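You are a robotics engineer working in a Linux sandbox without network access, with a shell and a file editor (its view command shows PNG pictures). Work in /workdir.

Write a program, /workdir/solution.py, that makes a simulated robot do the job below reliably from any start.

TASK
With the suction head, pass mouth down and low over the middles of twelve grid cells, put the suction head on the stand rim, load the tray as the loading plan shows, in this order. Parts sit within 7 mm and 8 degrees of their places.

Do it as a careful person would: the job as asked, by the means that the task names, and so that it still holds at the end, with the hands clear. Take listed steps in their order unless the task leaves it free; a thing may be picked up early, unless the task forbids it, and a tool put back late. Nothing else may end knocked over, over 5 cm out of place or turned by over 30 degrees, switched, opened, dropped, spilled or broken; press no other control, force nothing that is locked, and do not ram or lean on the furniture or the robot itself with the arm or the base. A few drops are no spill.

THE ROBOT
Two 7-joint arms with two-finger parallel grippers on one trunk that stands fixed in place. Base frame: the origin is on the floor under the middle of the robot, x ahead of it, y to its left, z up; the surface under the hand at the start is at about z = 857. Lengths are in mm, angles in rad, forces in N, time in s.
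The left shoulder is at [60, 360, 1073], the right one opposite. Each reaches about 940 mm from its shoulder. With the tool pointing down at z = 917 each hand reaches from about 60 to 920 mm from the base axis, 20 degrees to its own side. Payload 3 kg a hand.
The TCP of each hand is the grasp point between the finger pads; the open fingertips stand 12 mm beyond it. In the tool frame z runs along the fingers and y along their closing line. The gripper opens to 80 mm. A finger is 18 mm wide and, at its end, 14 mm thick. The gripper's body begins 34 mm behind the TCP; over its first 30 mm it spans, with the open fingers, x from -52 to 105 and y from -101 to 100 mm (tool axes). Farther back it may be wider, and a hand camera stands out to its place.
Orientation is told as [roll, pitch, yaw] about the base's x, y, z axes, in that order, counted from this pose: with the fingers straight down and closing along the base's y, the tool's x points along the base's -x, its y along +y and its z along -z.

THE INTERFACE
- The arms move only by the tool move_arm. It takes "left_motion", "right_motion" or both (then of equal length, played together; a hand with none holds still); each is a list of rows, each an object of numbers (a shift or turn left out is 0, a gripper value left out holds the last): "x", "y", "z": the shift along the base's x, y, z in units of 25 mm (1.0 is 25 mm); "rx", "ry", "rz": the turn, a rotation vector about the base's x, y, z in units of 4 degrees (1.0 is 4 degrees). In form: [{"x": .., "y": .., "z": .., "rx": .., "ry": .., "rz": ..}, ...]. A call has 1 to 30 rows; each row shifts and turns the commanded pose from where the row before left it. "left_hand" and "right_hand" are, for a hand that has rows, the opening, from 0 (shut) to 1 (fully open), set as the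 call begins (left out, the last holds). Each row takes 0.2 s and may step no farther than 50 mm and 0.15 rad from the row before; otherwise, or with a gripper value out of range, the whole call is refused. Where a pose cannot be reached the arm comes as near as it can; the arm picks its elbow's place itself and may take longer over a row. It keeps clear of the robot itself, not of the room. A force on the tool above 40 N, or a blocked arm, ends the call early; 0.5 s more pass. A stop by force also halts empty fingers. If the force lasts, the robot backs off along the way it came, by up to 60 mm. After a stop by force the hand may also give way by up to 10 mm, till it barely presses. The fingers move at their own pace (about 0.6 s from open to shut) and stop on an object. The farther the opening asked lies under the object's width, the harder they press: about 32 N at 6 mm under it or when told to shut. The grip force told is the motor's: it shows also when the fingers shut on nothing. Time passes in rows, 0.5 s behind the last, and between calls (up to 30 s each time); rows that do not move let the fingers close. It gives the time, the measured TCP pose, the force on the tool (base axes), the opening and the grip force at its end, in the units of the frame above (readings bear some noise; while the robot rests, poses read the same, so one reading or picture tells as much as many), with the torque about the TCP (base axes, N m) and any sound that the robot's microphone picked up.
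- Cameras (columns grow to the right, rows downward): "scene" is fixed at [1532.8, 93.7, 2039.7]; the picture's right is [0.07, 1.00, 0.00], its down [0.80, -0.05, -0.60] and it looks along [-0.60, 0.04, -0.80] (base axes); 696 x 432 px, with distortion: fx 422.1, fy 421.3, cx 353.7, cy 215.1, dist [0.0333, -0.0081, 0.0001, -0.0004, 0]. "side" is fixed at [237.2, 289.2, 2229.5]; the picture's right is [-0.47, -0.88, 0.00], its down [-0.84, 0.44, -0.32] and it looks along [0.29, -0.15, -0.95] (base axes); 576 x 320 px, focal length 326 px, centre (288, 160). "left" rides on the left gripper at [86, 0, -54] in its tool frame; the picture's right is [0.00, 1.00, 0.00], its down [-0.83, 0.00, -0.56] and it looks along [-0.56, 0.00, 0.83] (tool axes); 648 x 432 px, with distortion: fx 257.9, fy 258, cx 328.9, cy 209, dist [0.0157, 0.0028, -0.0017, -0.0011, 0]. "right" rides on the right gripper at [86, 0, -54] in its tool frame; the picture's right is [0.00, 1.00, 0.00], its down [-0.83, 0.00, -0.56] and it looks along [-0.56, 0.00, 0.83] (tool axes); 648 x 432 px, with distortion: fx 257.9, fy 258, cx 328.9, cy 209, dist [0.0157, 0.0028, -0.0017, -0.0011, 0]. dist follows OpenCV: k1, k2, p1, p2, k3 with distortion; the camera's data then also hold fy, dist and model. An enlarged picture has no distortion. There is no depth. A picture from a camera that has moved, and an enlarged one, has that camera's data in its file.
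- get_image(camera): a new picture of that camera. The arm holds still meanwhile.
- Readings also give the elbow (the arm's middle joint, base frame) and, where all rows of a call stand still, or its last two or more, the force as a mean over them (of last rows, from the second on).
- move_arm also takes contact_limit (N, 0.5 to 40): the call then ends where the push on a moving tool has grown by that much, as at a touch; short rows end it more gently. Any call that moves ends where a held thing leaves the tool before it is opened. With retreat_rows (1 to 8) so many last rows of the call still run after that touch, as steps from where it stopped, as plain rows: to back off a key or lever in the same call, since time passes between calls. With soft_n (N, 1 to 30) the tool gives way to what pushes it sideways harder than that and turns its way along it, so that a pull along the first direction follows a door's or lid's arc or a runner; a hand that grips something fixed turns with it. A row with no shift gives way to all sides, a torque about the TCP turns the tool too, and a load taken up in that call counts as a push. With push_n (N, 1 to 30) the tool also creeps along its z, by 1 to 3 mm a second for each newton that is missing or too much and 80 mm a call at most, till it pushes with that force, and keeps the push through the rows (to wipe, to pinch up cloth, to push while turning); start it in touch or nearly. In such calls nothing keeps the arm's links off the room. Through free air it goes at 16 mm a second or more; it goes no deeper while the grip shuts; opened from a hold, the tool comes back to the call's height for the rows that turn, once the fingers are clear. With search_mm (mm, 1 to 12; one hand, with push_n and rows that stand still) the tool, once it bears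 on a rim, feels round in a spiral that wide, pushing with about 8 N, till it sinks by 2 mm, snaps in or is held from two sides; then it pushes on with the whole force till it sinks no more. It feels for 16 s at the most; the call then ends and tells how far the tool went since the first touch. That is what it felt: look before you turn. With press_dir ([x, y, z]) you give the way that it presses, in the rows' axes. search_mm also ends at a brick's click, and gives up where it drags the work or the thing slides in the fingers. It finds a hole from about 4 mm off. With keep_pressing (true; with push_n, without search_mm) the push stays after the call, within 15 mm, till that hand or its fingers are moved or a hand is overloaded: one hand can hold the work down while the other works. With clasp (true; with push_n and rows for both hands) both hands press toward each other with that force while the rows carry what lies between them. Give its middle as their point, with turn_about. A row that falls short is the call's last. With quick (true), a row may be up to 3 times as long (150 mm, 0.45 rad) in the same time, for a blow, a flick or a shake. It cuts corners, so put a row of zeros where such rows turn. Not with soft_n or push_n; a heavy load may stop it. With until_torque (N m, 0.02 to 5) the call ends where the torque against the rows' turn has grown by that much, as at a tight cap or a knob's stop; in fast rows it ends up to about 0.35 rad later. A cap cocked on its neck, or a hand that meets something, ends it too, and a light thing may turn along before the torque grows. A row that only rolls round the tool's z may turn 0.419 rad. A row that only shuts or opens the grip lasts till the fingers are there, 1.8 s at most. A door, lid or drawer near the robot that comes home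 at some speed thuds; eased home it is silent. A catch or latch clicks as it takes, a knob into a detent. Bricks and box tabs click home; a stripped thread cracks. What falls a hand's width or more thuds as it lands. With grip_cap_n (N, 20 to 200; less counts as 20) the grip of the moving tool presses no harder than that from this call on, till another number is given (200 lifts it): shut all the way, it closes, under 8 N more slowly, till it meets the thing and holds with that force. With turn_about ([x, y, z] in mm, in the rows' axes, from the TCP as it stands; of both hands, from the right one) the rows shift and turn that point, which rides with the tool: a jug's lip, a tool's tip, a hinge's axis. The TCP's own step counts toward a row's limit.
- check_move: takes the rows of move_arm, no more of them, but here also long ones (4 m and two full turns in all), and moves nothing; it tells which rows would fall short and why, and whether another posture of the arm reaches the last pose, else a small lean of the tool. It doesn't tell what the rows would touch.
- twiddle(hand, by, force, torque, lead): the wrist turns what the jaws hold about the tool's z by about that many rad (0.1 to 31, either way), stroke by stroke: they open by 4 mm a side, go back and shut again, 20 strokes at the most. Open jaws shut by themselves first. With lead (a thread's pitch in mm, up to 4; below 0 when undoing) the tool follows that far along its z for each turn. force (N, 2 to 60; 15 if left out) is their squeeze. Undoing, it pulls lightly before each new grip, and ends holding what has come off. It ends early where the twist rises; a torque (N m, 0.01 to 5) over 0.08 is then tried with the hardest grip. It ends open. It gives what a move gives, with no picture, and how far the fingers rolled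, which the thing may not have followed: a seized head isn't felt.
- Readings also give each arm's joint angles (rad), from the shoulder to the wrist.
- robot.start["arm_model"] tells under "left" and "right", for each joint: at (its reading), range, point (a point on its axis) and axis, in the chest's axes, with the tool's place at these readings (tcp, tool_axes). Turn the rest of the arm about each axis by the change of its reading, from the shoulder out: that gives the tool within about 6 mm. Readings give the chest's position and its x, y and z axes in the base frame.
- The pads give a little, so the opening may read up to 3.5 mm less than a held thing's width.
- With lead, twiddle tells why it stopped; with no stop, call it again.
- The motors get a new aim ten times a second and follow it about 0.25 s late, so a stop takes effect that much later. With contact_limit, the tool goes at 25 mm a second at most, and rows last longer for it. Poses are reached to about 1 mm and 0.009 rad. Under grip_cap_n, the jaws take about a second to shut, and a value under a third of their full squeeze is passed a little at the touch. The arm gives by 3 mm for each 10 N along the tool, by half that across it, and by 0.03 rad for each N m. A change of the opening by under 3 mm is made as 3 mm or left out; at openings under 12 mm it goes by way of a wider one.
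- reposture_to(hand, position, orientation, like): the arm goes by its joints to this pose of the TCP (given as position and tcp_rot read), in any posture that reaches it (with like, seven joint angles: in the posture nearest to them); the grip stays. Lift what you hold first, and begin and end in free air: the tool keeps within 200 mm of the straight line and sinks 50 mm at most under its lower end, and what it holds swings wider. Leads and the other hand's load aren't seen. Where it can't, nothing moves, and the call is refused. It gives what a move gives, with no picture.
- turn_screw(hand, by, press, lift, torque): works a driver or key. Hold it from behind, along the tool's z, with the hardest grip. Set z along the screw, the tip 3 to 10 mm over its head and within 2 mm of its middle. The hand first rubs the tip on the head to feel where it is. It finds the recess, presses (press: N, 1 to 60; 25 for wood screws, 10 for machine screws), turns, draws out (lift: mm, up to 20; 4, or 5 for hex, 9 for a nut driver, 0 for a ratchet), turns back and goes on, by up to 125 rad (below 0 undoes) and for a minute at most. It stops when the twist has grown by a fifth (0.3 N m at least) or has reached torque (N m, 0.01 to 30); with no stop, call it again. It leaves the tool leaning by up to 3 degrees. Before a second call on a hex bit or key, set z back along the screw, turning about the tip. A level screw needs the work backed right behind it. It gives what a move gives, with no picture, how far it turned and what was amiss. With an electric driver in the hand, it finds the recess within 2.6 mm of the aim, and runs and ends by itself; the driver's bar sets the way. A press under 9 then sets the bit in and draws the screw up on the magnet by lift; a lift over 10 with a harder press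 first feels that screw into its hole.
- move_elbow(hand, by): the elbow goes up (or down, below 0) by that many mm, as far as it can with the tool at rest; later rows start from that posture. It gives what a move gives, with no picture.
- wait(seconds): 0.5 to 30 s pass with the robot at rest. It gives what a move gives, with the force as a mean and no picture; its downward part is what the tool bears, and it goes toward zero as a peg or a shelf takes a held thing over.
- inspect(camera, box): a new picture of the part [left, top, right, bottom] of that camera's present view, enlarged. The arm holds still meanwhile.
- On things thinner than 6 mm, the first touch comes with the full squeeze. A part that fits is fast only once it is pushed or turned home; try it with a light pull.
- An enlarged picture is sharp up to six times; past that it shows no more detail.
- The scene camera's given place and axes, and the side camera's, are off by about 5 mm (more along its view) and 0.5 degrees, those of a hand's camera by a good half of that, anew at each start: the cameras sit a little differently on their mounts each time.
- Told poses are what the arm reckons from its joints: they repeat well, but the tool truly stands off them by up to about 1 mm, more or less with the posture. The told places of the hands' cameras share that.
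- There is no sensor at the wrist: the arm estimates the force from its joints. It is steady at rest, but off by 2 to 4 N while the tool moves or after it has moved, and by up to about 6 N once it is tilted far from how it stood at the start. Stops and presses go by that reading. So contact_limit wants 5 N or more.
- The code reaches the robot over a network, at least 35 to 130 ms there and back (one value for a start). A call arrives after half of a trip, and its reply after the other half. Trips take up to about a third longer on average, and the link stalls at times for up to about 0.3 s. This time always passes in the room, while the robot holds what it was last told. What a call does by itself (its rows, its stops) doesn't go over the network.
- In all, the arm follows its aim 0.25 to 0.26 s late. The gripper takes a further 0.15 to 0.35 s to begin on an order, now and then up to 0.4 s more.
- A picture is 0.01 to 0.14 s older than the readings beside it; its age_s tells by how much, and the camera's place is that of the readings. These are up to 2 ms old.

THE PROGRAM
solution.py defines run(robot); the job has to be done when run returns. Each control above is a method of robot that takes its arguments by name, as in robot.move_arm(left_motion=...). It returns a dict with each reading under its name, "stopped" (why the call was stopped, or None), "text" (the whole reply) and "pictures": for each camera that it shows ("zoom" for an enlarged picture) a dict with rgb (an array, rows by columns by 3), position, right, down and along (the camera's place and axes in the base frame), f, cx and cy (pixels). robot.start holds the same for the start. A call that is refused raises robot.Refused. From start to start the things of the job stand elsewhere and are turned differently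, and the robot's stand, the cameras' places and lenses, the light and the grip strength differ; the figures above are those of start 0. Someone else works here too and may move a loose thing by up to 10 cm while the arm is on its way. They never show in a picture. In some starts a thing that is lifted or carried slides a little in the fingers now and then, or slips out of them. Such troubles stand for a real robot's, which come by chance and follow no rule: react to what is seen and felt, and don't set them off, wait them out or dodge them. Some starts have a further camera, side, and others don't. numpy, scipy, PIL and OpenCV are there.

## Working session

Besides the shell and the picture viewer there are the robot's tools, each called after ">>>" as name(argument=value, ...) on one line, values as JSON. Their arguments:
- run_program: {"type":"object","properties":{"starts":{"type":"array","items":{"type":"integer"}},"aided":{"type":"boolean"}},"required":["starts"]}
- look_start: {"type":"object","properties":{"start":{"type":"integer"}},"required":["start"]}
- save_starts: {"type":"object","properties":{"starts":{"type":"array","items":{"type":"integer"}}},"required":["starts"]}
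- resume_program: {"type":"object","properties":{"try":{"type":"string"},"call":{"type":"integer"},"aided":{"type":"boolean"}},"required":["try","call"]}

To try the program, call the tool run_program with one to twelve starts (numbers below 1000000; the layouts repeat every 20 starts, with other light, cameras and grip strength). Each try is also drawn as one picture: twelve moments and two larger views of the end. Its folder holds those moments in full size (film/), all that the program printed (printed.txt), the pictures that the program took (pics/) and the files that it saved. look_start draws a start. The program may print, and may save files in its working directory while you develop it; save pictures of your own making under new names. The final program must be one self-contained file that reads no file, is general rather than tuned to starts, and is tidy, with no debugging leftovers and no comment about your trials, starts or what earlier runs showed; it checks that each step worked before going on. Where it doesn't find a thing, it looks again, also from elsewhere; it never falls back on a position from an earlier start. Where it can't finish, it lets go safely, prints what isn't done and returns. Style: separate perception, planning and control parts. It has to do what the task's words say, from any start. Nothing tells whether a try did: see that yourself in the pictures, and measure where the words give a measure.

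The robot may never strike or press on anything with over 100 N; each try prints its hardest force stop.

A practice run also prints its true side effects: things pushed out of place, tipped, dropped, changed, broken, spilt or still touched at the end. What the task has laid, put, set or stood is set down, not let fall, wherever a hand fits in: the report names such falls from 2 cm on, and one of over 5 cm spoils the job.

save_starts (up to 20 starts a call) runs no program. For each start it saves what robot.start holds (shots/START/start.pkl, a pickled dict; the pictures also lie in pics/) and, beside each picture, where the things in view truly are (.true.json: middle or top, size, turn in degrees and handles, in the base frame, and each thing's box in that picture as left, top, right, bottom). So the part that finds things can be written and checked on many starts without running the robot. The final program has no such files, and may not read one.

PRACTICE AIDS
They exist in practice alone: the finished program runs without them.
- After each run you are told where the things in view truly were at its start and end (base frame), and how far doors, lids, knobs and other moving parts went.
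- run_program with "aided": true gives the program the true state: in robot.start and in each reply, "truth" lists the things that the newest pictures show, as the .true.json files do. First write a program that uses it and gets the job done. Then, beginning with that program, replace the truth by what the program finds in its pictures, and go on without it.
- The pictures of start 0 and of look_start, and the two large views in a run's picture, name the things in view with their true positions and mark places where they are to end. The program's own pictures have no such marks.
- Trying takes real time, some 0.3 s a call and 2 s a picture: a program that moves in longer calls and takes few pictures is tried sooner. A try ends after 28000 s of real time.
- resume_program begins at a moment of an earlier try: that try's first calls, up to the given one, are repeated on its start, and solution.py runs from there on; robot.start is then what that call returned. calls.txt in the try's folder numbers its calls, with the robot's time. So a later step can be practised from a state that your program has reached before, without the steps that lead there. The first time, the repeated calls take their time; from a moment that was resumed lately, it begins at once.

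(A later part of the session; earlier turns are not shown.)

View /workdir/v/a.png

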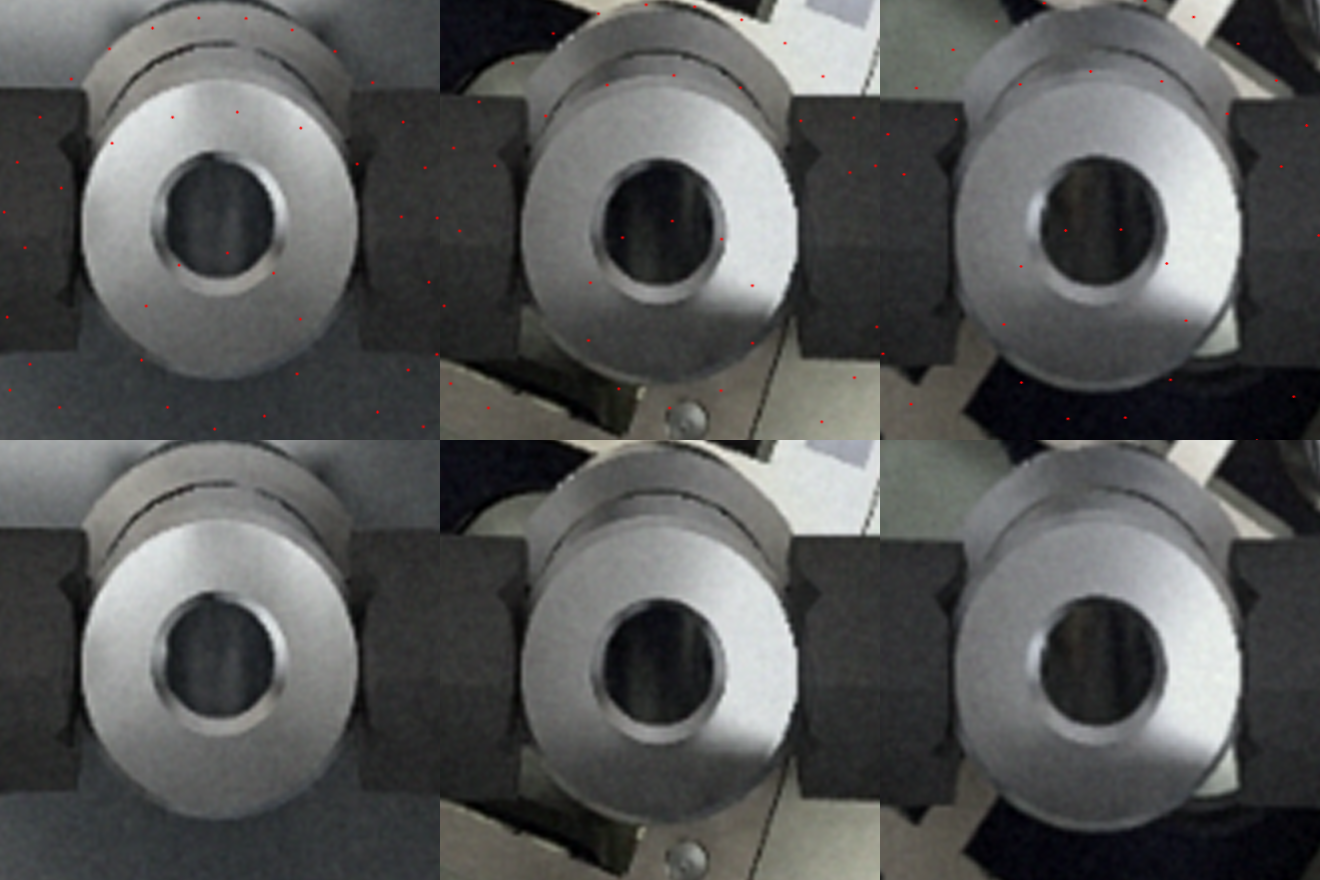

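```bash
cd /workdir; wc -l src/*.py dbg.py dev.py; cat build.sh; cat src/a_base.py src/b_station.py src/c_view.py
```

```text
   89 src/a_base.py
  179 src/b_station.py
  160 src/c_view.py
  113 src/d_tray.py
  216 src/e_parts.py
   54 src/f_plan.py
  162 src/g_motion.py
  186 src/h_transfer.py
  103 src/i_arm.py
  441 src/j_job.py
   72 dbg.py
   32 dev.py
 1807 total
#!/bin/bash
# ./build.sh [final]
cd /workdir; out=""; for f in src/*.py; do cat $f | sed -e :a -e '/^\n*$/{$d;N;ba' -e '}'; echo; echo; done | sed -e :a -e '/^\n*$/{$d;N;ba' -e '}' > solution.py
[ "$1" = final ] || cat dbg.py >> solution.py
python -c "import ast;ast.parse(open('solution.py').read())"; wc -l solution.py
"""Sweeps a cell grid with a suction head, then loads the tray after its plan.

Lengths are in mm and angles in rad, in the robot's base frame unless said otherwise.
"""
from collections import Counter
from dataclasses import dataclass, replace

import cv2
import numpy as np
from scipy import ndimage, sparse
from scipy.sparse.csgraph import dijkstra
from scipy.spatial.transform import Rotation

UP = np.array([0.0, 0.0, 1.0])


class Trouble(Exception):
    """A step could not be done."""


# =============================================================================
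# Geometry
# =============================================================================

def vec(*values):
    return np.array(values, float)


def length(v):
    return np.linalg.norm(v, axis=-1)


def unit(v):
    return v / np.maximum(length(v), 1e-9)[..., None]


def dot(a, b):
    return (a * b).sum(-1)


def turn(rotvec):
    return Rotation.from_rotvec(rotvec).as_matrix()


def level(azimuth):
    """The horizontal unit vector with this bearing."""
    return np.stack([np.cos(azimuth), np.sin(azimuth), np.zeros_like(azimuth)], -1)


def bearing(v):
    return np.arctan2(v[..., 1], v[..., 0])


def crosswise(axes):
    """Two unit vectors square to each axis and to each other."""
    first = unit(np.cross(axes, vec(0.62, 0.45, 0.64)))
    return first, np.cross(axes, first)


def lattice(*axes):
    """All combinations of the given values, one in each row."""
    return np.stack(np.meshgrid(*axes, indexing="ij"), -1).reshape(-1, len(axes)).astype(float)


def at_height(point, z):
    return vec(point[0], point[1], z)


def tool_axes(azimuth, tilt):
    """Axes (columns) of a tool that leans by tilt towards azimuth, its camera on that side."""
    azimuth, tilt = np.broadcast_arrays(np.asarray(azimuth, float), np.asarray(tilt, float))
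    ahead, cos, sin = level(azimuth), np.cos(tilt)[..., None], np.sin(tilt)[..., None]
    return np.stack([cos * ahead + sin * UP, np.cross(ahead, UP), sin * ahead - cos * UP], -1)


@dataclass
class Pose:
    """A tool pose with a level closing line. The azimuth runs on past a full turn."""
    point: np.ndarray
    azimuth: float
    tilt: float

    @property
    def axes(self):
        return tool_axes(self.azimuth, self.tilt)

    def shifted(self, by):
        return replace(self, point=self.point + by)

# =============================================================================
# What is known beforehand: the gripper, the parts, the tray and its station
# =============================================================================

# One finger in the tool frame, y counted from the face of its pad.
FINGER_PIECES = (lattice((-10, 10), (-1, 15.5), (-7, 11.5)),
                 np.r_[lattice((-10, 10), (7, 17), (-5,)), lattice((-12, 12), (11, 28), (-25,))],
                 lattice((-12, 12), (2, 28), (-25, -38)))
PAD_EDGES = np.array([[(8.55, 9.55, -3), (8.55, 9.4, 8)], [(6, 8.1, -5.4), (-6, 8.1, -5.4)],
                      [(8.55, 3, 10.1), (8.55, 8.5, 10.1)], [(-8.5, 3, -5.4), (-8.5, 7, -5.4)]])
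FULL_GAP = 80.0


@dataclass(frozen=True)
class Shape:
    """A turned thing. Profile and rings (its sharp edges) are (radius, height over its foot)."""
    profile: tuple
    rings: tuple
    grip_width: float
    grip_depth: float
    reversible: bool = False

    @property
    def height(self):
        return self.profile[-1][1]

    @property
    def radius(self):
        return max(radius for radius, _ in self.profile)


BLANK = Shape(profile=((17.5, 0), (17.5, 59), (16.9, 60)), rings=((17.5, 0.6), (17.2, 59.6)),
              grip_width=35, grip_depth=2, reversible=True)
BUSH = Shape(profile=((17.5, 0), (17.5, 35.8), (13, 39.5), (13, 57), (12.4, 58)),
             rings=((17.5, 0.6), (17.5, 24.3), (17.5, 35.8), (12.8, 57.3), (4.8, 58)), grip_width=26, grip_depth=1)
HEAD = Shape(profile=((27.5, 0), (28, 4), (22, 15), (14.8, 27), (13.1, 38), (13.5, 49.2), (28.3, 49.3),
                      (28.3, 59), (28.1, 60)),
             rings=((27.9, 1.5), (28.3, 49.3), (28.2, 59.6), (6.1, 64.6)), grip_width=56.5, grip_depth=3)
SHAPES = {"aluminium blank": BLANK, "brass blank": BLANK, "bush": BUSH, "ringed bush": BUSH,
          "suction head": HEAD}


@dataclass(eq=False)
class Part:
    kind: str
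    top: np.ndarray
    axis: np.ndarray

    @property
    def shape(self):
        return SHAPES[self.kind]

    @property
    def foot(self):
        return self.top - self.shape.height * self.axis

    @property
    def middle(self):
        return (self.top + self.foot) / 2

    @property
    def lean(self):
        return np.arccos(np.clip(self.axis[2], -1, 1))

    @property
    def bottom(self):
        return min(self.top[2], self.foot[2]) - self.shape.radius * np.sin(self.lean)

    def in_tool(self, point, axes):
        return Part(self.kind, (self.top - point) @ axes, self.axis @ axes)

    def in_room(self, point, axes):
        return Part(self.kind, point + axes @ self.top, axes @ self.axis)

    def move_to(self, other):
        self.top, self.axis = other.top, other.axis


# The station is drawn in the tray's frame: origin on top of the grid's middle, x away from
# the robot. Cells are (row from the front edge, column from the left).
CELLS = [(row, column) for row in range(6) for column in range(4)]
NEST_CELLS = [cell for cell in CELLS if cell[1] >= 2]
CELL_PITCH, CELL_HALF = vec(65.84, 64.39), vec(28.7, 28.5)
HOLE_PITCH, HOLE_RADIUS = vec(67.45, 65.0), 18.6
FLOOR, NEST, RIM, BENCH, CARRIER = -45.0, -35.0, 20.0, 30.0, 43.0      # heights
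# Areas are (x from, x to, y from, y to); boxes add (z from, z to).
GRID_AREA = (-224, 224, -145, 147)
WELL_AREA = (-335, 330, -230, 230)
WELL_FLOOR_AREA = (-272, 250, -230, 230)
RIM_AREAS = ((-335, 400, -315, -230), (-335, 400, 230, 315))
BENCH_AREAS = ((-560, -335, -1000, 1000), (-560, 0, 315, 1000), (0, 110, 365, 1000),
               (-560, -228, -1000, -315), (-560, 115, -1000, -600))
HOME_AREAS = {BLANK: (-440, 130, 290, 700), BUSH: (-540, 10, -820, -540), HEAD: (-270, 130, -330, -110)}
STATION_AREA = (-560, 260, -900, 900)
SPARE_AREA = (-470, -385, -520, 260)                                   # bare bench
LEVELS = ([(BENCH + 1, area) for area in BENCH_AREAS] + [(RIM, area) for area in RIM_AREAS]
          + [(CARRIER, (-260, 0, 340, 530)), (CARRIER, (-330, -60, -810, -610)),
             (0, WELL_FLOOR_AREA), (NEST, GRID_AREA), (FLOOR, WELL_FLOOR_AREA)])
HEAD_REST = vec(48, -273, RIM)
PLAN_BOARD = vec(215, 700, 235)
FURNITURE = np.array([(-215, 15, 635, 815, 0, 75),                     # gauge: base
                      (-170, 25, 638, 790, 125, 245),                  # gauge: dial and handle
                      (-70, 5, 680, 760, 0, 335),                      # gauge: column
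                      (130, 330, 430, 940, 90, 420),                   # plan board
                      (-88, 85, -940, -712, 0, 108),                   # deburrer
                      (-28, 90, -712, -600, 0, 66),                    # socket and cable
                      (10, 75, -680, -625, 0, 88),                     # plug
                      (-395, -150, -990, -800, 0, 58)], float)         # scale


def inside(points, area, margin=0.0):
    x, y = points[..., 0], points[..., 1]
    return ((x > area[0] + margin) & (x < area[1] - margin)
            & (y > area[2] + margin) & (y < area[3] - margin))


def overlap(a, b):
    return max(a[0], b[0]), min(a[1], b[1]), max(a[2], b[2]), min(a[3], b[3])


def widened(area, margin):
    return np.add(area[:4], (-margin, margin, -margin, margin))


@dataclass
class Tray:
    """Where the grid is, and how far its two loose nest plates sit off their places."""
    centre: np.ndarray
    yaw: float
    nests: np.ndarray

    @classmethod
    def from_numbers(cls, numbers):
        return cls(numbers[:3], numbers[3] / 1000, numbers[4:8].reshape(2, 2))

    @property
    def numbers(self):
        return np.r_[self.centre, self.yaw * 1000, self.nests.ravel()]

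    @property
    def axes(self):
        return turn(self.yaw * UP)

    def world(self, points):
        return self.centre + points @ self.axes.T

    def local(self, points):
        return (points - self.centre) @ self.axes

    def middles(self, cells):
        rows, columns = np.array(cells).T
        return self.world(np.c_[np.c_[rows - 2.5, 1.5 - columns] * CELL_PITCH, 0 * rows])

    def holes(self, cells):
        rows, columns = np.array(cells).T
        plates = np.c_[3 * (rows // 3) - 1.5, 0 * rows - 1] * CELL_PITCH + self.nests[rows // 3]
        within = np.c_[rows % 3 - 1, 2.5 - columns] * HOLE_PITCH
        return self.world(np.c_[plates + within, 0 * rows + FLOOR])

    def seat(self, cell):
        """Where the foot of a part belongs in this cell."""
        return self.holes([cell])[0] if cell in NEST_CELLS else self.middles([cell])[0] + FLOOR * UP

    def open_above(self, points, margin):
        """Whether the grid has an opening over these points."""
        local = self.local(points)[..., :2]
        off = (local % CELL_PITCH) - CELL_PITCH / 2
        return (abs(off) < CELL_HALF - margin).all(-1) & (abs(local) < CELL_PITCH * (3, 2)).all(-1)


    def hides(self, points, eye):
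        """Whether the grid or its nests may be in the way from the eye to these points."""
        depth = self.centre[2] - points[..., 2]
        if depth.max() <= 0:
            return depth > 0
        sight = eye - points
        at_grid = points + sight * (depth / sight[..., 2])[..., None]
        below = (depth > 0) & inside(self.local(at_grid), GRID_AREA)
        return below & ((depth > 2 - NEST) | ~self.open_above(at_grid, 0))
# =============================================================================
# Perception: pictures and their edges
# =============================================================================

CAMERA_POINT = vec(86, 0, -53.5)                      # the hand camera in the tool frame
CAMERA_AXES = np.array([[0, 1, 0], [-0.8268, 0, -0.5625], [-0.5625, 0, 0.8268]]).T


def sample(image, pixels, interpolation=cv2.INTER_LINEAR):
    """The image's values at any array of pixel positions; zero outside it."""
    flat = pixels.reshape(-1, 2).astype(np.float32)
    padded = np.pad(flat, ((0, -len(flat) % 512), (0, 0))).reshape(-1, 512, 2)
    values = cv2.remap(image, padded, None, interpolation).reshape(-1, *image.shape[2:])
    return values[:len(flat)].reshape(pixels.shape[:-1] + image.shape[2:])


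def blurred(image, sigma):
    return cv2.GaussianBlur(image, (0, 0), sigma)


def slopes(image):
    return [cv2.Scharr(image, -1, *way, scale=1 / 32) for way in ((1, 0), (0, 1))]


class Camera:
    """A hand camera at one moment: its lens, its place, and the tool that it rides on."""

    def __init__(self, picture, error):
        self.focal = vec(picture["f"], picture.get("fy", picture["f"]))
        self.centre = vec(picture["cx"], picture["cy"]) - 0.5
        self.dist = picture.get("dist", (0, 0, 0, 0, 0))
        told = np.array([picture[k] for k in ("right", "down", "along")], float).T
        self.told = Rotation.from_matrix(told).as_matrix(), vec(*picture["position"])
        self.tool_axes = self.told[0] @ CAMERA_AXES.T
        self.tool_point = self.told[1] - self.tool_axes @ CAMERA_POINT
        self.mount(error)

    def mount(self, error):
        """Corrects the told place by a turn (mrad) and a shift, both in the camera's axes."""
        self.axes = self.told[0] @ turn(error[:3] / 1000)
        self.origin = self.told[1] + self.told[0] @ error[3:]

    def project(self, points):
        local = (points - self.origin) @ self.axes
        x, y = np.clip(np.moveaxis(local[..., :2] / np.maximum(local[..., 2:], 1e-3), -1, 0), -3, 3)
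        k1, k2, p1, p2, k3 = self.dist
        r2 = x * x + y * y
        radial = 1 + r2 * (k1 + r2 * (k2 + r2 * k3))
        bent = np.stack([x * radial + 2 * p1 * x * y + p2 * (r2 + 2 * x * x),
                         y * radial + 2 * p2 * x * y + p1 * (r2 + 2 * y * y)], -1)
        return np.where(local[..., 2:] > 10, bent * self.focal + self.centre, -1e4)

    def from_tool(self, points):
        return self.tool_point + points @ self.tool_axes.T


class View(Camera):
    """A picture with its edges, and a mask of where the hand does not hide the scene."""

    def __init__(self, picture, error, gap, tray=None):
        super().__init__(picture, error)
        self.gap, self.tray = gap, tray
        self.rgb = np.asarray(picture["rgb"], np.float32)
        fine = blurred(self.rgb, 0.9)
        self.slopes = slopes(fine)
        du, dv = slopes(fine - blurred(self.rgb, 3.0))
        energy = dot(du, du) + dot(dv, dv)
        self.noise = np.sqrt(np.percentile(energy, 30)) + 0.05
        scale = np.maximum(energy, 1.3 * blurred(energy, 2.0)) + (2.5 * self.noise) ** 2
        # The edges' direction as a doubled angle, of about unit length on a crisp edge.
        self.grains = {0: np.dstack([dot(du, du) - dot(dv, dv), 2 * dot(du, dv)]) / scale[..., None]}
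        self.mask_hand()

    def mask_hand(self):
        self.clear = np.zeros(self.rgb.shape[:2], np.float32)
        self.clear[4:-4, 4:-4] = 1
        for side in (-1, 1):
            for piece in FINGER_PIECES:
                self.hide(self.from_tool((piece + vec(0, self.gap / 2, 0)) * vec(1, side, 1)))
        self.hide(self.from_tool(lattice((-30, 32), (-60, 60), (-35, -40))))

    def hide(self, points):
        hull = cv2.convexHull(self.project(points).round().astype(np.int32))
        cv2.fillConvexPoly(self.clear, hull, 0.0)

    def hide_part(self, part):
        corners = lattice((-1, 1), (-1, 1), (0, 1)) * vec(part.shape.radius, part.shape.radius, part.shape.height)
        self.hide(part.foot + corners @ np.array([*crosswise(part.axis), part.axis]))

    def sees(self, points):
        return sample(self.clear, self.project(points)) > 0.5

    def trace(self, points, tangents):
        """The pixels of points on a line, and the line's normals in the picture."""
        pixels = self.project(points)
        along = unit(self.project(points + tangents) - pixels)
        return pixels, along[..., ::-1] * vec(1, -1)

    def grain(self, slack):
        """The edges' directions, smeared by about this many pixels."""
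        slack = round(2 * slack) / 2
        if slack not in self.grains:
            self.grains[slack] = blurred(self.grains[0], slack) * float(np.hypot(1, slack))
        return self.grains[slack]

    def support(self, points, tangents, slack=0.0):
        """How well (0 to 1) the picture shows an edge at each point, and whether it is in view."""
        pixels, normals = self.trace(points, tangents)
        c, s = np.moveaxis(sample(self.grain(slack), pixels), -1, 0)
        u, v = np.moveaxis(normals, -1, 0)
        agreement = c * (u * u - v * v) + 2 * s * u * v
        return np.clip(2 * agreement - np.hypot(c, s), 0, 1), sample(self.clear, pixels) > 0.5

    def find_edges(self, points, tangents, reach, polarity=0):
        """Looks across a line for its edge, within reach (mm). With polarity 1, only for one
        that is brighter to the left of the line. Gives pixels, normals and weights."""
        pixels, normals = self.trace(points, tangents)
        span = 1.0 + reach * self.focal[0] / length(points - self.origin)
        steps = np.linspace(-1, 1, 41)
        probes = pixels[:, None] + normals[:, None] * (span[:, None] * steps)[..., None]
        du, dv = (sample(slope, probes, cv2.INTER_CUBIC) for slope in self.slopes)
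        u, v = normals[:, None, :1], normals[:, None, 1:]
        across, along = du * u + dv * v, du * v - dv * u
        strength = polarity * across.sum(-1) / np.sqrt(3) if polarity else length(across)
        peak = (strength >= np.roll(strength, 1, 1)) & (strength >= np.roll(strength, -1, 1))
        peak &= (strength > 2.5 * length(along)) & (abs(steps) < 1)
        worth = np.where(peak, np.maximum(strength - 2 * self.noise, 0), 0)
        best = (np.sqrt(worth) * (1 - 0.6 * steps ** 2)).argmax(1)
        rows = np.arange(len(points))
        return probes[rows, best], normals, worth[rows, best] / (worth[rows, best] + 3 * self.noise)


def fit_edges(model, guess, prior, spread, reaches):
    """Adjusts a model's numbers till its lines lie on the pictures' edges.

    model(numbers) lists (view, points, tangents, usable, polarity); prior and spread tell
    what is known of the numbers beforehand. Gives the numbers, and for each entry of the
    list the share of its usable points that found their edge.
    """
    numbers, spread = np.array(guess, float), np.asarray(spread, float)
    for reach in reaches:
        lines = model(numbers)
        found = [view.find_edges(points, tangents, reach, polarity) for view, points, tangents, _, polarity in lines]
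        pixels, normals, weights = (np.concatenate(part) for part in zip(*found))
        weights = weights * np.concatenate([line[3] for line in lines])

        def offsets(entries):
            return dot(np.concatenate([view.project(points) for view, points, *_ in entries]) - pixels, normals)

        base = offsets(lines)
        gains = np.stack([(offsets(model(numbers + 0.01 * probe)) - base) / 0.01 for probe in np.diag(spread)], 1)
        change = np.zeros(len(numbers))
        for tolerance in np.geomspace(1 + reach, 0.4 + reach / 4, 6):
            trust = (weights / 0.7) ** 2 / (1 + ((base + gains @ change) / tolerance) ** 2) ** 1.5
            change = -np.linalg.solve(gains.T @ (trust[:, None] * gains) + np.eye(len(numbers)),
                                      gains.T @ (trust * base) + (numbers - prior) / spread)
        numbers = numbers + change * spread
    fitting = np.split((weights > 0.2) & (abs(base + gains @ change) < 1.2), np.cumsum([len(f[0]) for f in found]))
    return numbers, [fits.sum() / max(line[3].sum(), 1) for fits, line in zip(fitting, lines)]
```

```bash
cd /workdir; cat src/d_tray.py src/e_parts.py
```

```text
# =============================================================================
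# Perception: the cameras' mounts and the tray
# =============================================================================

MOUNT_SPREAD = vec(6, 6, 6, 3, 3, 4)


def pad_lines(view):
    """Points and tangents on the finger pads' edges."""
    ends = np.concatenate([(PAD_EDGES + vec(0, view.gap / 2, 0)) * vec(1, side, 1) for side in (1, -1)])
    points = np.linspace(ends[:, 0], ends[:, 1], 10, axis=1).reshape(-1, 3)
    tangents = np.repeat(unit(ends[:, 1] - ends[:, 0]), 10, 0)
    return view.from_tool(points), tangents @ view.tool_axes.T


def rough_mount(view):
    """The camera's shift on its mount, from where it sees its own fingers."""
    points, tangents = pad_lines(view)
    across = np.arange(-8, 8.1, 0.7)
    shifts = lattice(across, across, np.arange(-12, 12.1, 1.5))
    support, _ = view.support(points - (shifts @ view.axes.T)[:, None], tangents, slack=1.0)
    return np.r_[0, 0, 0, shifts[support.mean(1).argmax()]]


def floor_map(view, xs, ys, z, image):
    """The image laid out on a level plane, zero where the view does not show it."""
    pixels = view.project(lattice(xs, ys, (z,))).reshape(len(xs), len(ys), 2)
    return sample(image, pixels) * sample(view.clear, pixels)


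def rough_trays(views, step=4.0):
    """Likely trays, the best first: bright bars over dark plates with bright holes."""
    xs, ys = np.arange(300, 1300, step), np.arange(-700, 700, step)
    near = lattice(np.arange(-60, 61) * step, np.arange(-60, 61) * step, (0,)).reshape(121, 121, 3)
    darkness = []
    for view in views:
        grey = blurred(view.rgb.mean(-1), 0.7)
        darkness.append(np.clip(1.6 - grey / (0.4 * np.median(grey)), 0, 1).astype(np.float32))
    found = []
    for z in np.arange(780.0, 901, 15):
        upper, lower = (sum(floor_map(view, xs, ys, height, dark - 0.3) for view, dark in zip(views, darkness))
                        for height in (z, z + NEST - 4))
        for yaw in np.radians(np.arange(-9, 10, 3)):
            tray = Tray(np.zeros(3), yaw, np.zeros((2, 2)))
            local = tray.local(near)
            plates = inside(local, (-197, 197, -126, -2))
            bars = inside(local, (-205, 205, -135, 5)) & ~tray.open_above(near, -1)
            holes = length(near[:, :, None, :2] - tray.holes(NEST_CELLS)[:, :2]).min(-1) < 15
            around = inside(local, (-220, 220, -150, 120)) & ~inside(local, (-202, 202, -131, 3))
            score = sum(cv2.filter2D(plane, -1, kernel.astype(np.float32), borderType=cv2.BORDER_CONSTANT)
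                        for plane, kernel in ((upper, 0.3 * plates - 1.3 * bars),
                                              (lower, 1.0 * plates - 2.5 * holes - 0.5 * around)))
            i, j = np.unravel_index(score.argmax(), score.shape)
            found.append((score[i, j], replace(tray, centre=vec(xs[i], ys[j], z))))
    return [tray for _, tray in sorted(found, key=lambda pair: -pair[0])]


def tray_lines(view, tray, filled=()):
    """The edges of the bars over the nests and of the nests' empty holes, for fit_edges."""
    normals = np.repeat(level(np.arange(4) * np.pi / 2), 5, 0)
    tangents = np.cross(UP, normals)
    square = normals * np.r_[CELL_HALF, 0] + tangents * np.tile(np.linspace(-20, 20, 5), 4)[:, None]
    bars = (tray.middles(NEST_CELLS)[:, None] + square @ tray.axes.T).reshape(-1, 3)
    to_bar = np.tile(normals @ tray.axes.T, (len(NEST_CELLS), 1))
    sight = view.origin - bars
    bars_seen = (dot(sight, to_bar) > -0.15 * sight[:, 2]) & view.sees(bars)

    outward = np.tile(level(np.arange(24) * np.pi / 12), (len(NEST_CELLS), 1))
    holes = np.repeat(tray.holes(NEST_CELLS), 24, 0) + HOLE_RADIUS * outward
    near_side = dot(view.origin - holes, outward) > 0          # there the upper edge hides the lower
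    holes = holes + np.outer(near_side, (NEST - 2 - FLOOR) * UP)
    sight = view.origin - holes
    at_grid = holes + sight * (tray.centre[2] - holes[:, 2:]) / sight[:, 2:]
    empty = np.repeat([cell not in filled for cell in NEST_CELLS], 24)
    holes_seen = empty & tray.open_above(at_grid, 2) & view.sees(holes) & (unit(sight)[:, 2] > 0.7)
    return [(view, bars, np.cross(to_bar, UP), bars_seen, 1),
            (view, holes, np.cross(UP, outward), holes_seen, 1)]


def measure_tray(views, tray, filled=(), spread=(3, 3, 1, 4, 1, 1, 1, 1), reaches=(3, 1.5, 1)):
    """The tray as these views show it, and the share of its edges that were found."""
    def model(numbers):
        return [line for view in views for line in tray_lines(view, Tray.from_numbers(numbers), filled)]

    numbers, shares = fit_edges(model, tray.numbers, tray.numbers, spread, reaches)
    return Tray.from_numbers(numbers), np.mean(shares)


def find_tray(views):
    fits = [measure_tray(views, tray, spread=(20, 20, 20, 50, 1, 1, 1, 1), reaches=(8, 5, 3, 1.5))
            for tray in rough_trays(views)[:3]]
    tray, share = max(fits, key=lambda pair: pair[1])
    return tray if share > 0.45 else None


def calibrate(views, mount, tray):
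    """Fits one camera's mount and the tray to views of the tray and of the fingers.
    Each view may be off a little on its own, as the arm's told pose is."""
    def model(numbers):
        lines = []
        for view, slip in zip(views, numbers[14:].reshape(-1, 3)):
            view.mount(numbers[:6])
            lines.append((view, *pad_lines(view), np.ones(80, bool), 0))
            lines += tray_lines(view, Tray.from_numbers(numbers[6:14] + np.r_[slip, np.zeros(5)]))
        return lines

    slips = np.zeros(3 * len(views))
    spread = np.r_[MOUNT_SPREAD, 10, 10, 10, 30, 2, 2, 2, 2, slips + 0.3]
    numbers, shares = fit_edges(model, np.r_[mount, tray.numbers, slips],
                                np.r_[np.zeros(6), tray.numbers, slips], spread, (3, 2, 1, 0.7))
    pads, bars, holes = np.reshape(shares, (-1, 3)).mean(0)
    return (numbers[:6], Tray.from_numbers(numbers[6:14])) if min(pads, bars, holes) > 0.5 else None

# =============================================================================
# Perception: parts
# =============================================================================

SURE = 0.27                 # the score from which an outline counts as found


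def ring(radius, height):
    """Points and tangents of a circle about the z axis."""
    outward = level(np.linspace(0, 2 * np.pi, max(10, int(1.6 * radius)), endpoint=False))
    return radius * outward + height * UP, np.cross(UP, outward)


def outline(shape, tops, axes, view):
    """Points and tangents of the edges of a shape at many places, and which face the view."""
    frames = np.stack([*crosswise(axes), axes], 1)
    feet = tops - shape.height * axes
    eyes = (frames @ (view.origin - feet)[..., None])[..., 0]
    rings = [np.concatenate(part) for part in zip(*(ring(*r) for r in shape.rings))]
    points, tangents = ([np.broadcast_to(part, (len(tops), *part.shape))] for part in rings)
    seen = [np.ones(points[0].shape[:2], bool)]
    for (r0, h0), (r1, h1) in zip(shape.profile, shape.profile[1:]):
        if h1 - h0 < 6:
            continue
        slope = (r1 - r0) / (h1 - h0)
        heights = np.linspace(h0 + 2, h1 - 2, int((h1 - h0) / 4.5))[:, None]
        grazing = (r0 + (eyes[:, 2] - h0) * slope) / (length(eyes[:, :2]) + 1e-6)
        for side in (1, -1):
            outward = level(bearing(eyes) + side * np.arccos(np.clip(grazing, -0.9, 0.9)))[:, None]
            points.append((r0 + (heights - h0) * slope) * outward + heights * UP)
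            tangents.append(np.broadcast_to(UP + slope * outward, points[-1].shape))
            seen.append(np.broadcast_to(abs(grazing[:, None]) < 0.8, points[-1].shape[:2]))
    points, tangents, seen = (np.concatenate(part, 1) for part in (points, tangents, seen))
    to_eye = unit(eyes[:, None] - points)
    radii, heights = np.transpose(shape.profile)
    for distance in (2, 6, 14, 28, 45):
        probe = points + distance * to_eye
        seen &= np.hypot(probe[..., 0], probe[..., 1]) > np.interp(probe[..., 2], heights, radii, 0, 0) - 0.3
    for radius, height in shape.rings:                       # no edge counts twice
        distance = (height - points[..., 2]) / (to_eye[..., 2] + 1e-9)
        probe = points + distance[..., None] * to_eye
        seen &= (distance < 1.5) | (abs(np.hypot(probe[..., 0], probe[..., 1]) - radius) > 1.1)
    points = feet[:, None] + points @ frames
    if view.tray:
        seen &= ~view.tray.hides(points, view.origin)
    return points, tangents @ frames, seen


def evidence(views, shape, tops, axes, slack):
    """For a shape at many places: the edge support beyond chance, and the points in view."""
    total, count = np.zeros(len(tops)), np.zeros(len(tops))
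    for view in views:
        for first in range(0, len(tops), 1000):
            some = slice(first, first + 1000)
            points, tangents, seen = outline(shape, tops[some], axes[some], view)
            support, in_view = view.support(points, tangents, slack)
            total[some] += ((support - 0.1) * seen * in_view).sum(1)
            count[some] += (seen * in_view).sum(1)
    return total, count


def score(views, part):
    """How much of the part's outline the views show: 0 by chance, some 0.5 for a true one."""
    total, count = evidence(views, part.shape, part.top[None], part.axis[None], 0.5)
    return total[0] / (count[0] + 12)


def nudge(views, part, shift, lean, slack=1.0):
    """The best fit among scattered places round a part's, closing in round by round."""
    scatter = np.random.default_rng(0).normal(size=(5, 300, 6))
    scatter[:, 0] = 0
    for draws, width in zip(scatter, (1, 1, 0.7, 0.45, 0.25)):
        tops = part.top + draws[:, :3] * width * shift
        axes = unit(part.axis + draws[:, 3:] * width * lean)
        best = evidence(views, part.shape, tops, axes, slack * width ** 0.5)[0].argmax()
        part = Part(part.kind, tops[best], axes[best])
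    return part


def measure_part(views, part, prior=None, shift=(5, 5, 5), lean=0.1, reaches=(2.5, 1.5, 1)):
    """Lays the part's outline on the edges near it; shift and lean tell how sure the prior is."""
    prior = prior or part
    ways = np.array(crosswise(prior.axis))

    def part_of(numbers):
        return Part(part.kind, numbers[:3], unit(prior.axis + numbers[3:] @ ways))

    def model(numbers):
        guess, lines = part_of(numbers), []
        for view in views:
            points, tangents, seen = (a[0] for a in outline(part.shape, guess.top[None], guess.axis[None], view))
            lines.append((view, points, tangents, seen & view.sees(points), 0))
        return lines

    start = np.r_[part.top, ways @ part.axis / max(part.axis @ prior.axis, 0.3)]
    numbers, _ = fit_edges(model, start, np.r_[prior.top, 0, 0], np.r_[shift, lean, lean], reaches)
    return part_of(numbers)


def peaks(scores, count, size):
    """Flat indices of a table's highest local maxima."""
    tops = np.flatnonzero(scores == ndimage.maximum_filter(scores, size))
    return tops[np.argsort(-scores.flat[tops])[:count]]


def find_standing(views, kind, tray, area, floor, count, step=2.0):
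    """Things of this kind's shape that stand at this height in this area, as (score, part)."""
    shape = SHAPES[kind]
    xs, ys = np.arange(*area[:2], step), np.arange(*area[2:], step)
    tops = tray.world(lattice(xs, ys, (floor + shape.height,)))
    rings = [ring(radius, height - shape.height) for radius, height in shape.rings if height > shape.height - 3]
    points, tangents = (np.concatenate(part) for part in zip(*rings))
    total, weight = 0.0, 0.5
    for view in views:
        shown, strength = view.sees(tops), np.zeros(len(tops))
        for some in np.array_split(np.flatnonzero(shown), shown.sum() // 8000 + 1):
            if len(some):
                support, in_view = view.support(tops[some, None] + points, tangents, slack=0.8)
                strength[some] = (support * in_view).sum(1) / (in_view.sum(1) + 3)
        total = total + ndimage.maximum_filter(strength.reshape(len(xs), len(ys)), 3)
        weight = weight + shown.reshape(len(xs), len(ys))
    guesses = [Part(kind, top, UP) for top in tops[peaks(blurred(total / weight, 1.0), count, 11)]]
    return confirmed(views, guesses, vec(1.2, 1.2, 1.5), 0.07)


def find_leaning(views, kind, tray, area, floor, count, lean, step=6.0):
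    """Things of this kind's shape that lean so far, or lie, at this height, as (score, part)."""
    shape = SHAPES[kind]
    xs, ys = np.arange(*area[:2], step), np.arange(*area[2:], step)
    middles = tray.world(lattice(xs, ys, (floor + shape.radius * np.sin(lean) + shape.height / 2 * np.cos(lean),)))
    ways = np.linspace(0, 2 * np.pi, int(20 * np.sin(lean) + 0.5), endpoint=False)
    ways = ways[ways < np.pi] if shape.reversible and lean > 1.5 else ways
    axes = np.sin(lean) * level(ways) + np.cos(lean) * UP
    totals = np.array([evidence(views, shape, middles + axis * shape.height / 2, np.tile(axis, (len(middles), 1)), 2.5)[0]
                       for axis in axes])
    guesses = [Part(kind, middles[k] + axes[way] * shape.height / 2, axes[way])
               for k in peaks(totals.max(0).reshape(len(xs), len(ys)), count, 3)
               for way in np.argsort(-totals[:, k])[:2]]
    return confirmed(views, guesses, vec(2.5, 2.5, 3), 0.1)


def confirmed(views, guesses, shift, lean):
    """The guesses fitted to the views, as (score, part)."""
    fits = []
    for guess in guesses:
        near = [view for view in views if view.sees(np.array([guess.top, guess.foot])).any()]
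        if near:
            part = measure_part(near, nudge(near, guess, shift, lean), guess, 3 * shift, 2 * lean)
            fits.append((score(near, part), part))
    return fits


def surface_colours(views, part, radius, heights):
    """Colours, with the light's cast taken out, on the sides of the part that face the cameras."""
    colours = []
    for view in views:
        sight = view.origin - part.top
        facing = unit(sight - (sight @ part.axis) * part.axis)
        if view.sees(np.array([part.top, part.foot])).any():
            angles = np.linspace(-0.8, 0.8, 7)[:, None]
            around = np.cos(angles) * facing + np.sin(angles) * np.cross(part.axis, facing)
            points = part.foot + heights[:, None, None] * part.axis + radius * around
            grey = np.median(view.rgb[::4, ::4] / (view.rgb[::4, ::4].mean(-1, keepdims=True) + 1), (0, 1))
            colours.append(sample(view.rgb, view.project(points)) / grey)
    return np.reshape(colours, (-1, len(heights), 7, 3))


def yellowness(views, part):
    red, _, blue = surface_colours(views, part, 17.5, np.arange(25.0, 60, 5)).reshape(-1, 3).T
    return np.median((red - blue) / (red + blue + 10))


def redness(views, part):
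    red, green, blue = np.moveaxis(surface_colours(views, part, 13, np.arange(42.0, 57)), -1, 0)
    return np.median((red - green) / (red + green + 10), -1).max()



def kind_by_colour(views, part):
    if part.shape is BLANK:
        return "brass blank" if yellowness(views, part) > 0.13 else "aluminium blank"
    if part.shape is BUSH:
        return "ringed bush" if redness(views, part) > 0.09 else "bush"
    return part.kind


def find_parts(views, kind, tray, area, lean, known):
    """Things of this kind's shape and about this lean in an area, other than the known ones."""
    fits, found = [], []
    for floor, ground_area in LEVELS:
        patch = overlap(area, widened(ground_area, 12))
        size = (patch[1] - patch[0]) * (patch[3] - patch[2])
        if patch[1] - patch[0] > 12 and patch[3] - patch[2] > 12:
            count = 3 + int(size / 30000) + sum(inside(tray.local(part.top), patch) for part in known)
            near = (find_leaning(views, kind, tray, patch, floor, count, lean) if lean
                    else find_standing(views, kind, tray, patch, floor, 2 * count))
            fits += [(merit, part) for merit, part in near if abs(part.lean - lean) < 0.3]
    for merit, part in sorted(fits, key=lambda pair: -pair[0]):
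        free = all(length(part.middle - other.middle) > 33 for other in known + found)
        if merit > SURE and free and not any(inside(tray.local(part.middle), box) for box in FURNITURE):
            found.append(replace(part, kind=kind_by_colour(views, part)))
    return found


def refind(view, part, shift=(2, 2, 2), lean=0.05):
    """The part as one view shows it close to where it is thought to be, or None."""
    fits = [measure_part([view], guess, part, 2 * vec(*shift), 2 * lean)
            for guess in (part, nudge([view], part, vec(*shift), lean))]
    totals, _ = evidence([view], part.shape, np.array([f.top for f in fits]), np.array([f.axis for f in fits]), 0.5)
    best = fits[int(totals[1] > 1.15 * totals[0])]
    return best if score([view], best) > SURE else None


def in_plain_view(view, part):
    points, _, seen = outline(part.shape, part.top[None], part.axis[None], view)
    return view.sees(points[seen]).mean() > 0.85 and unit(view.origin - part.top)[2] > 0.6
```

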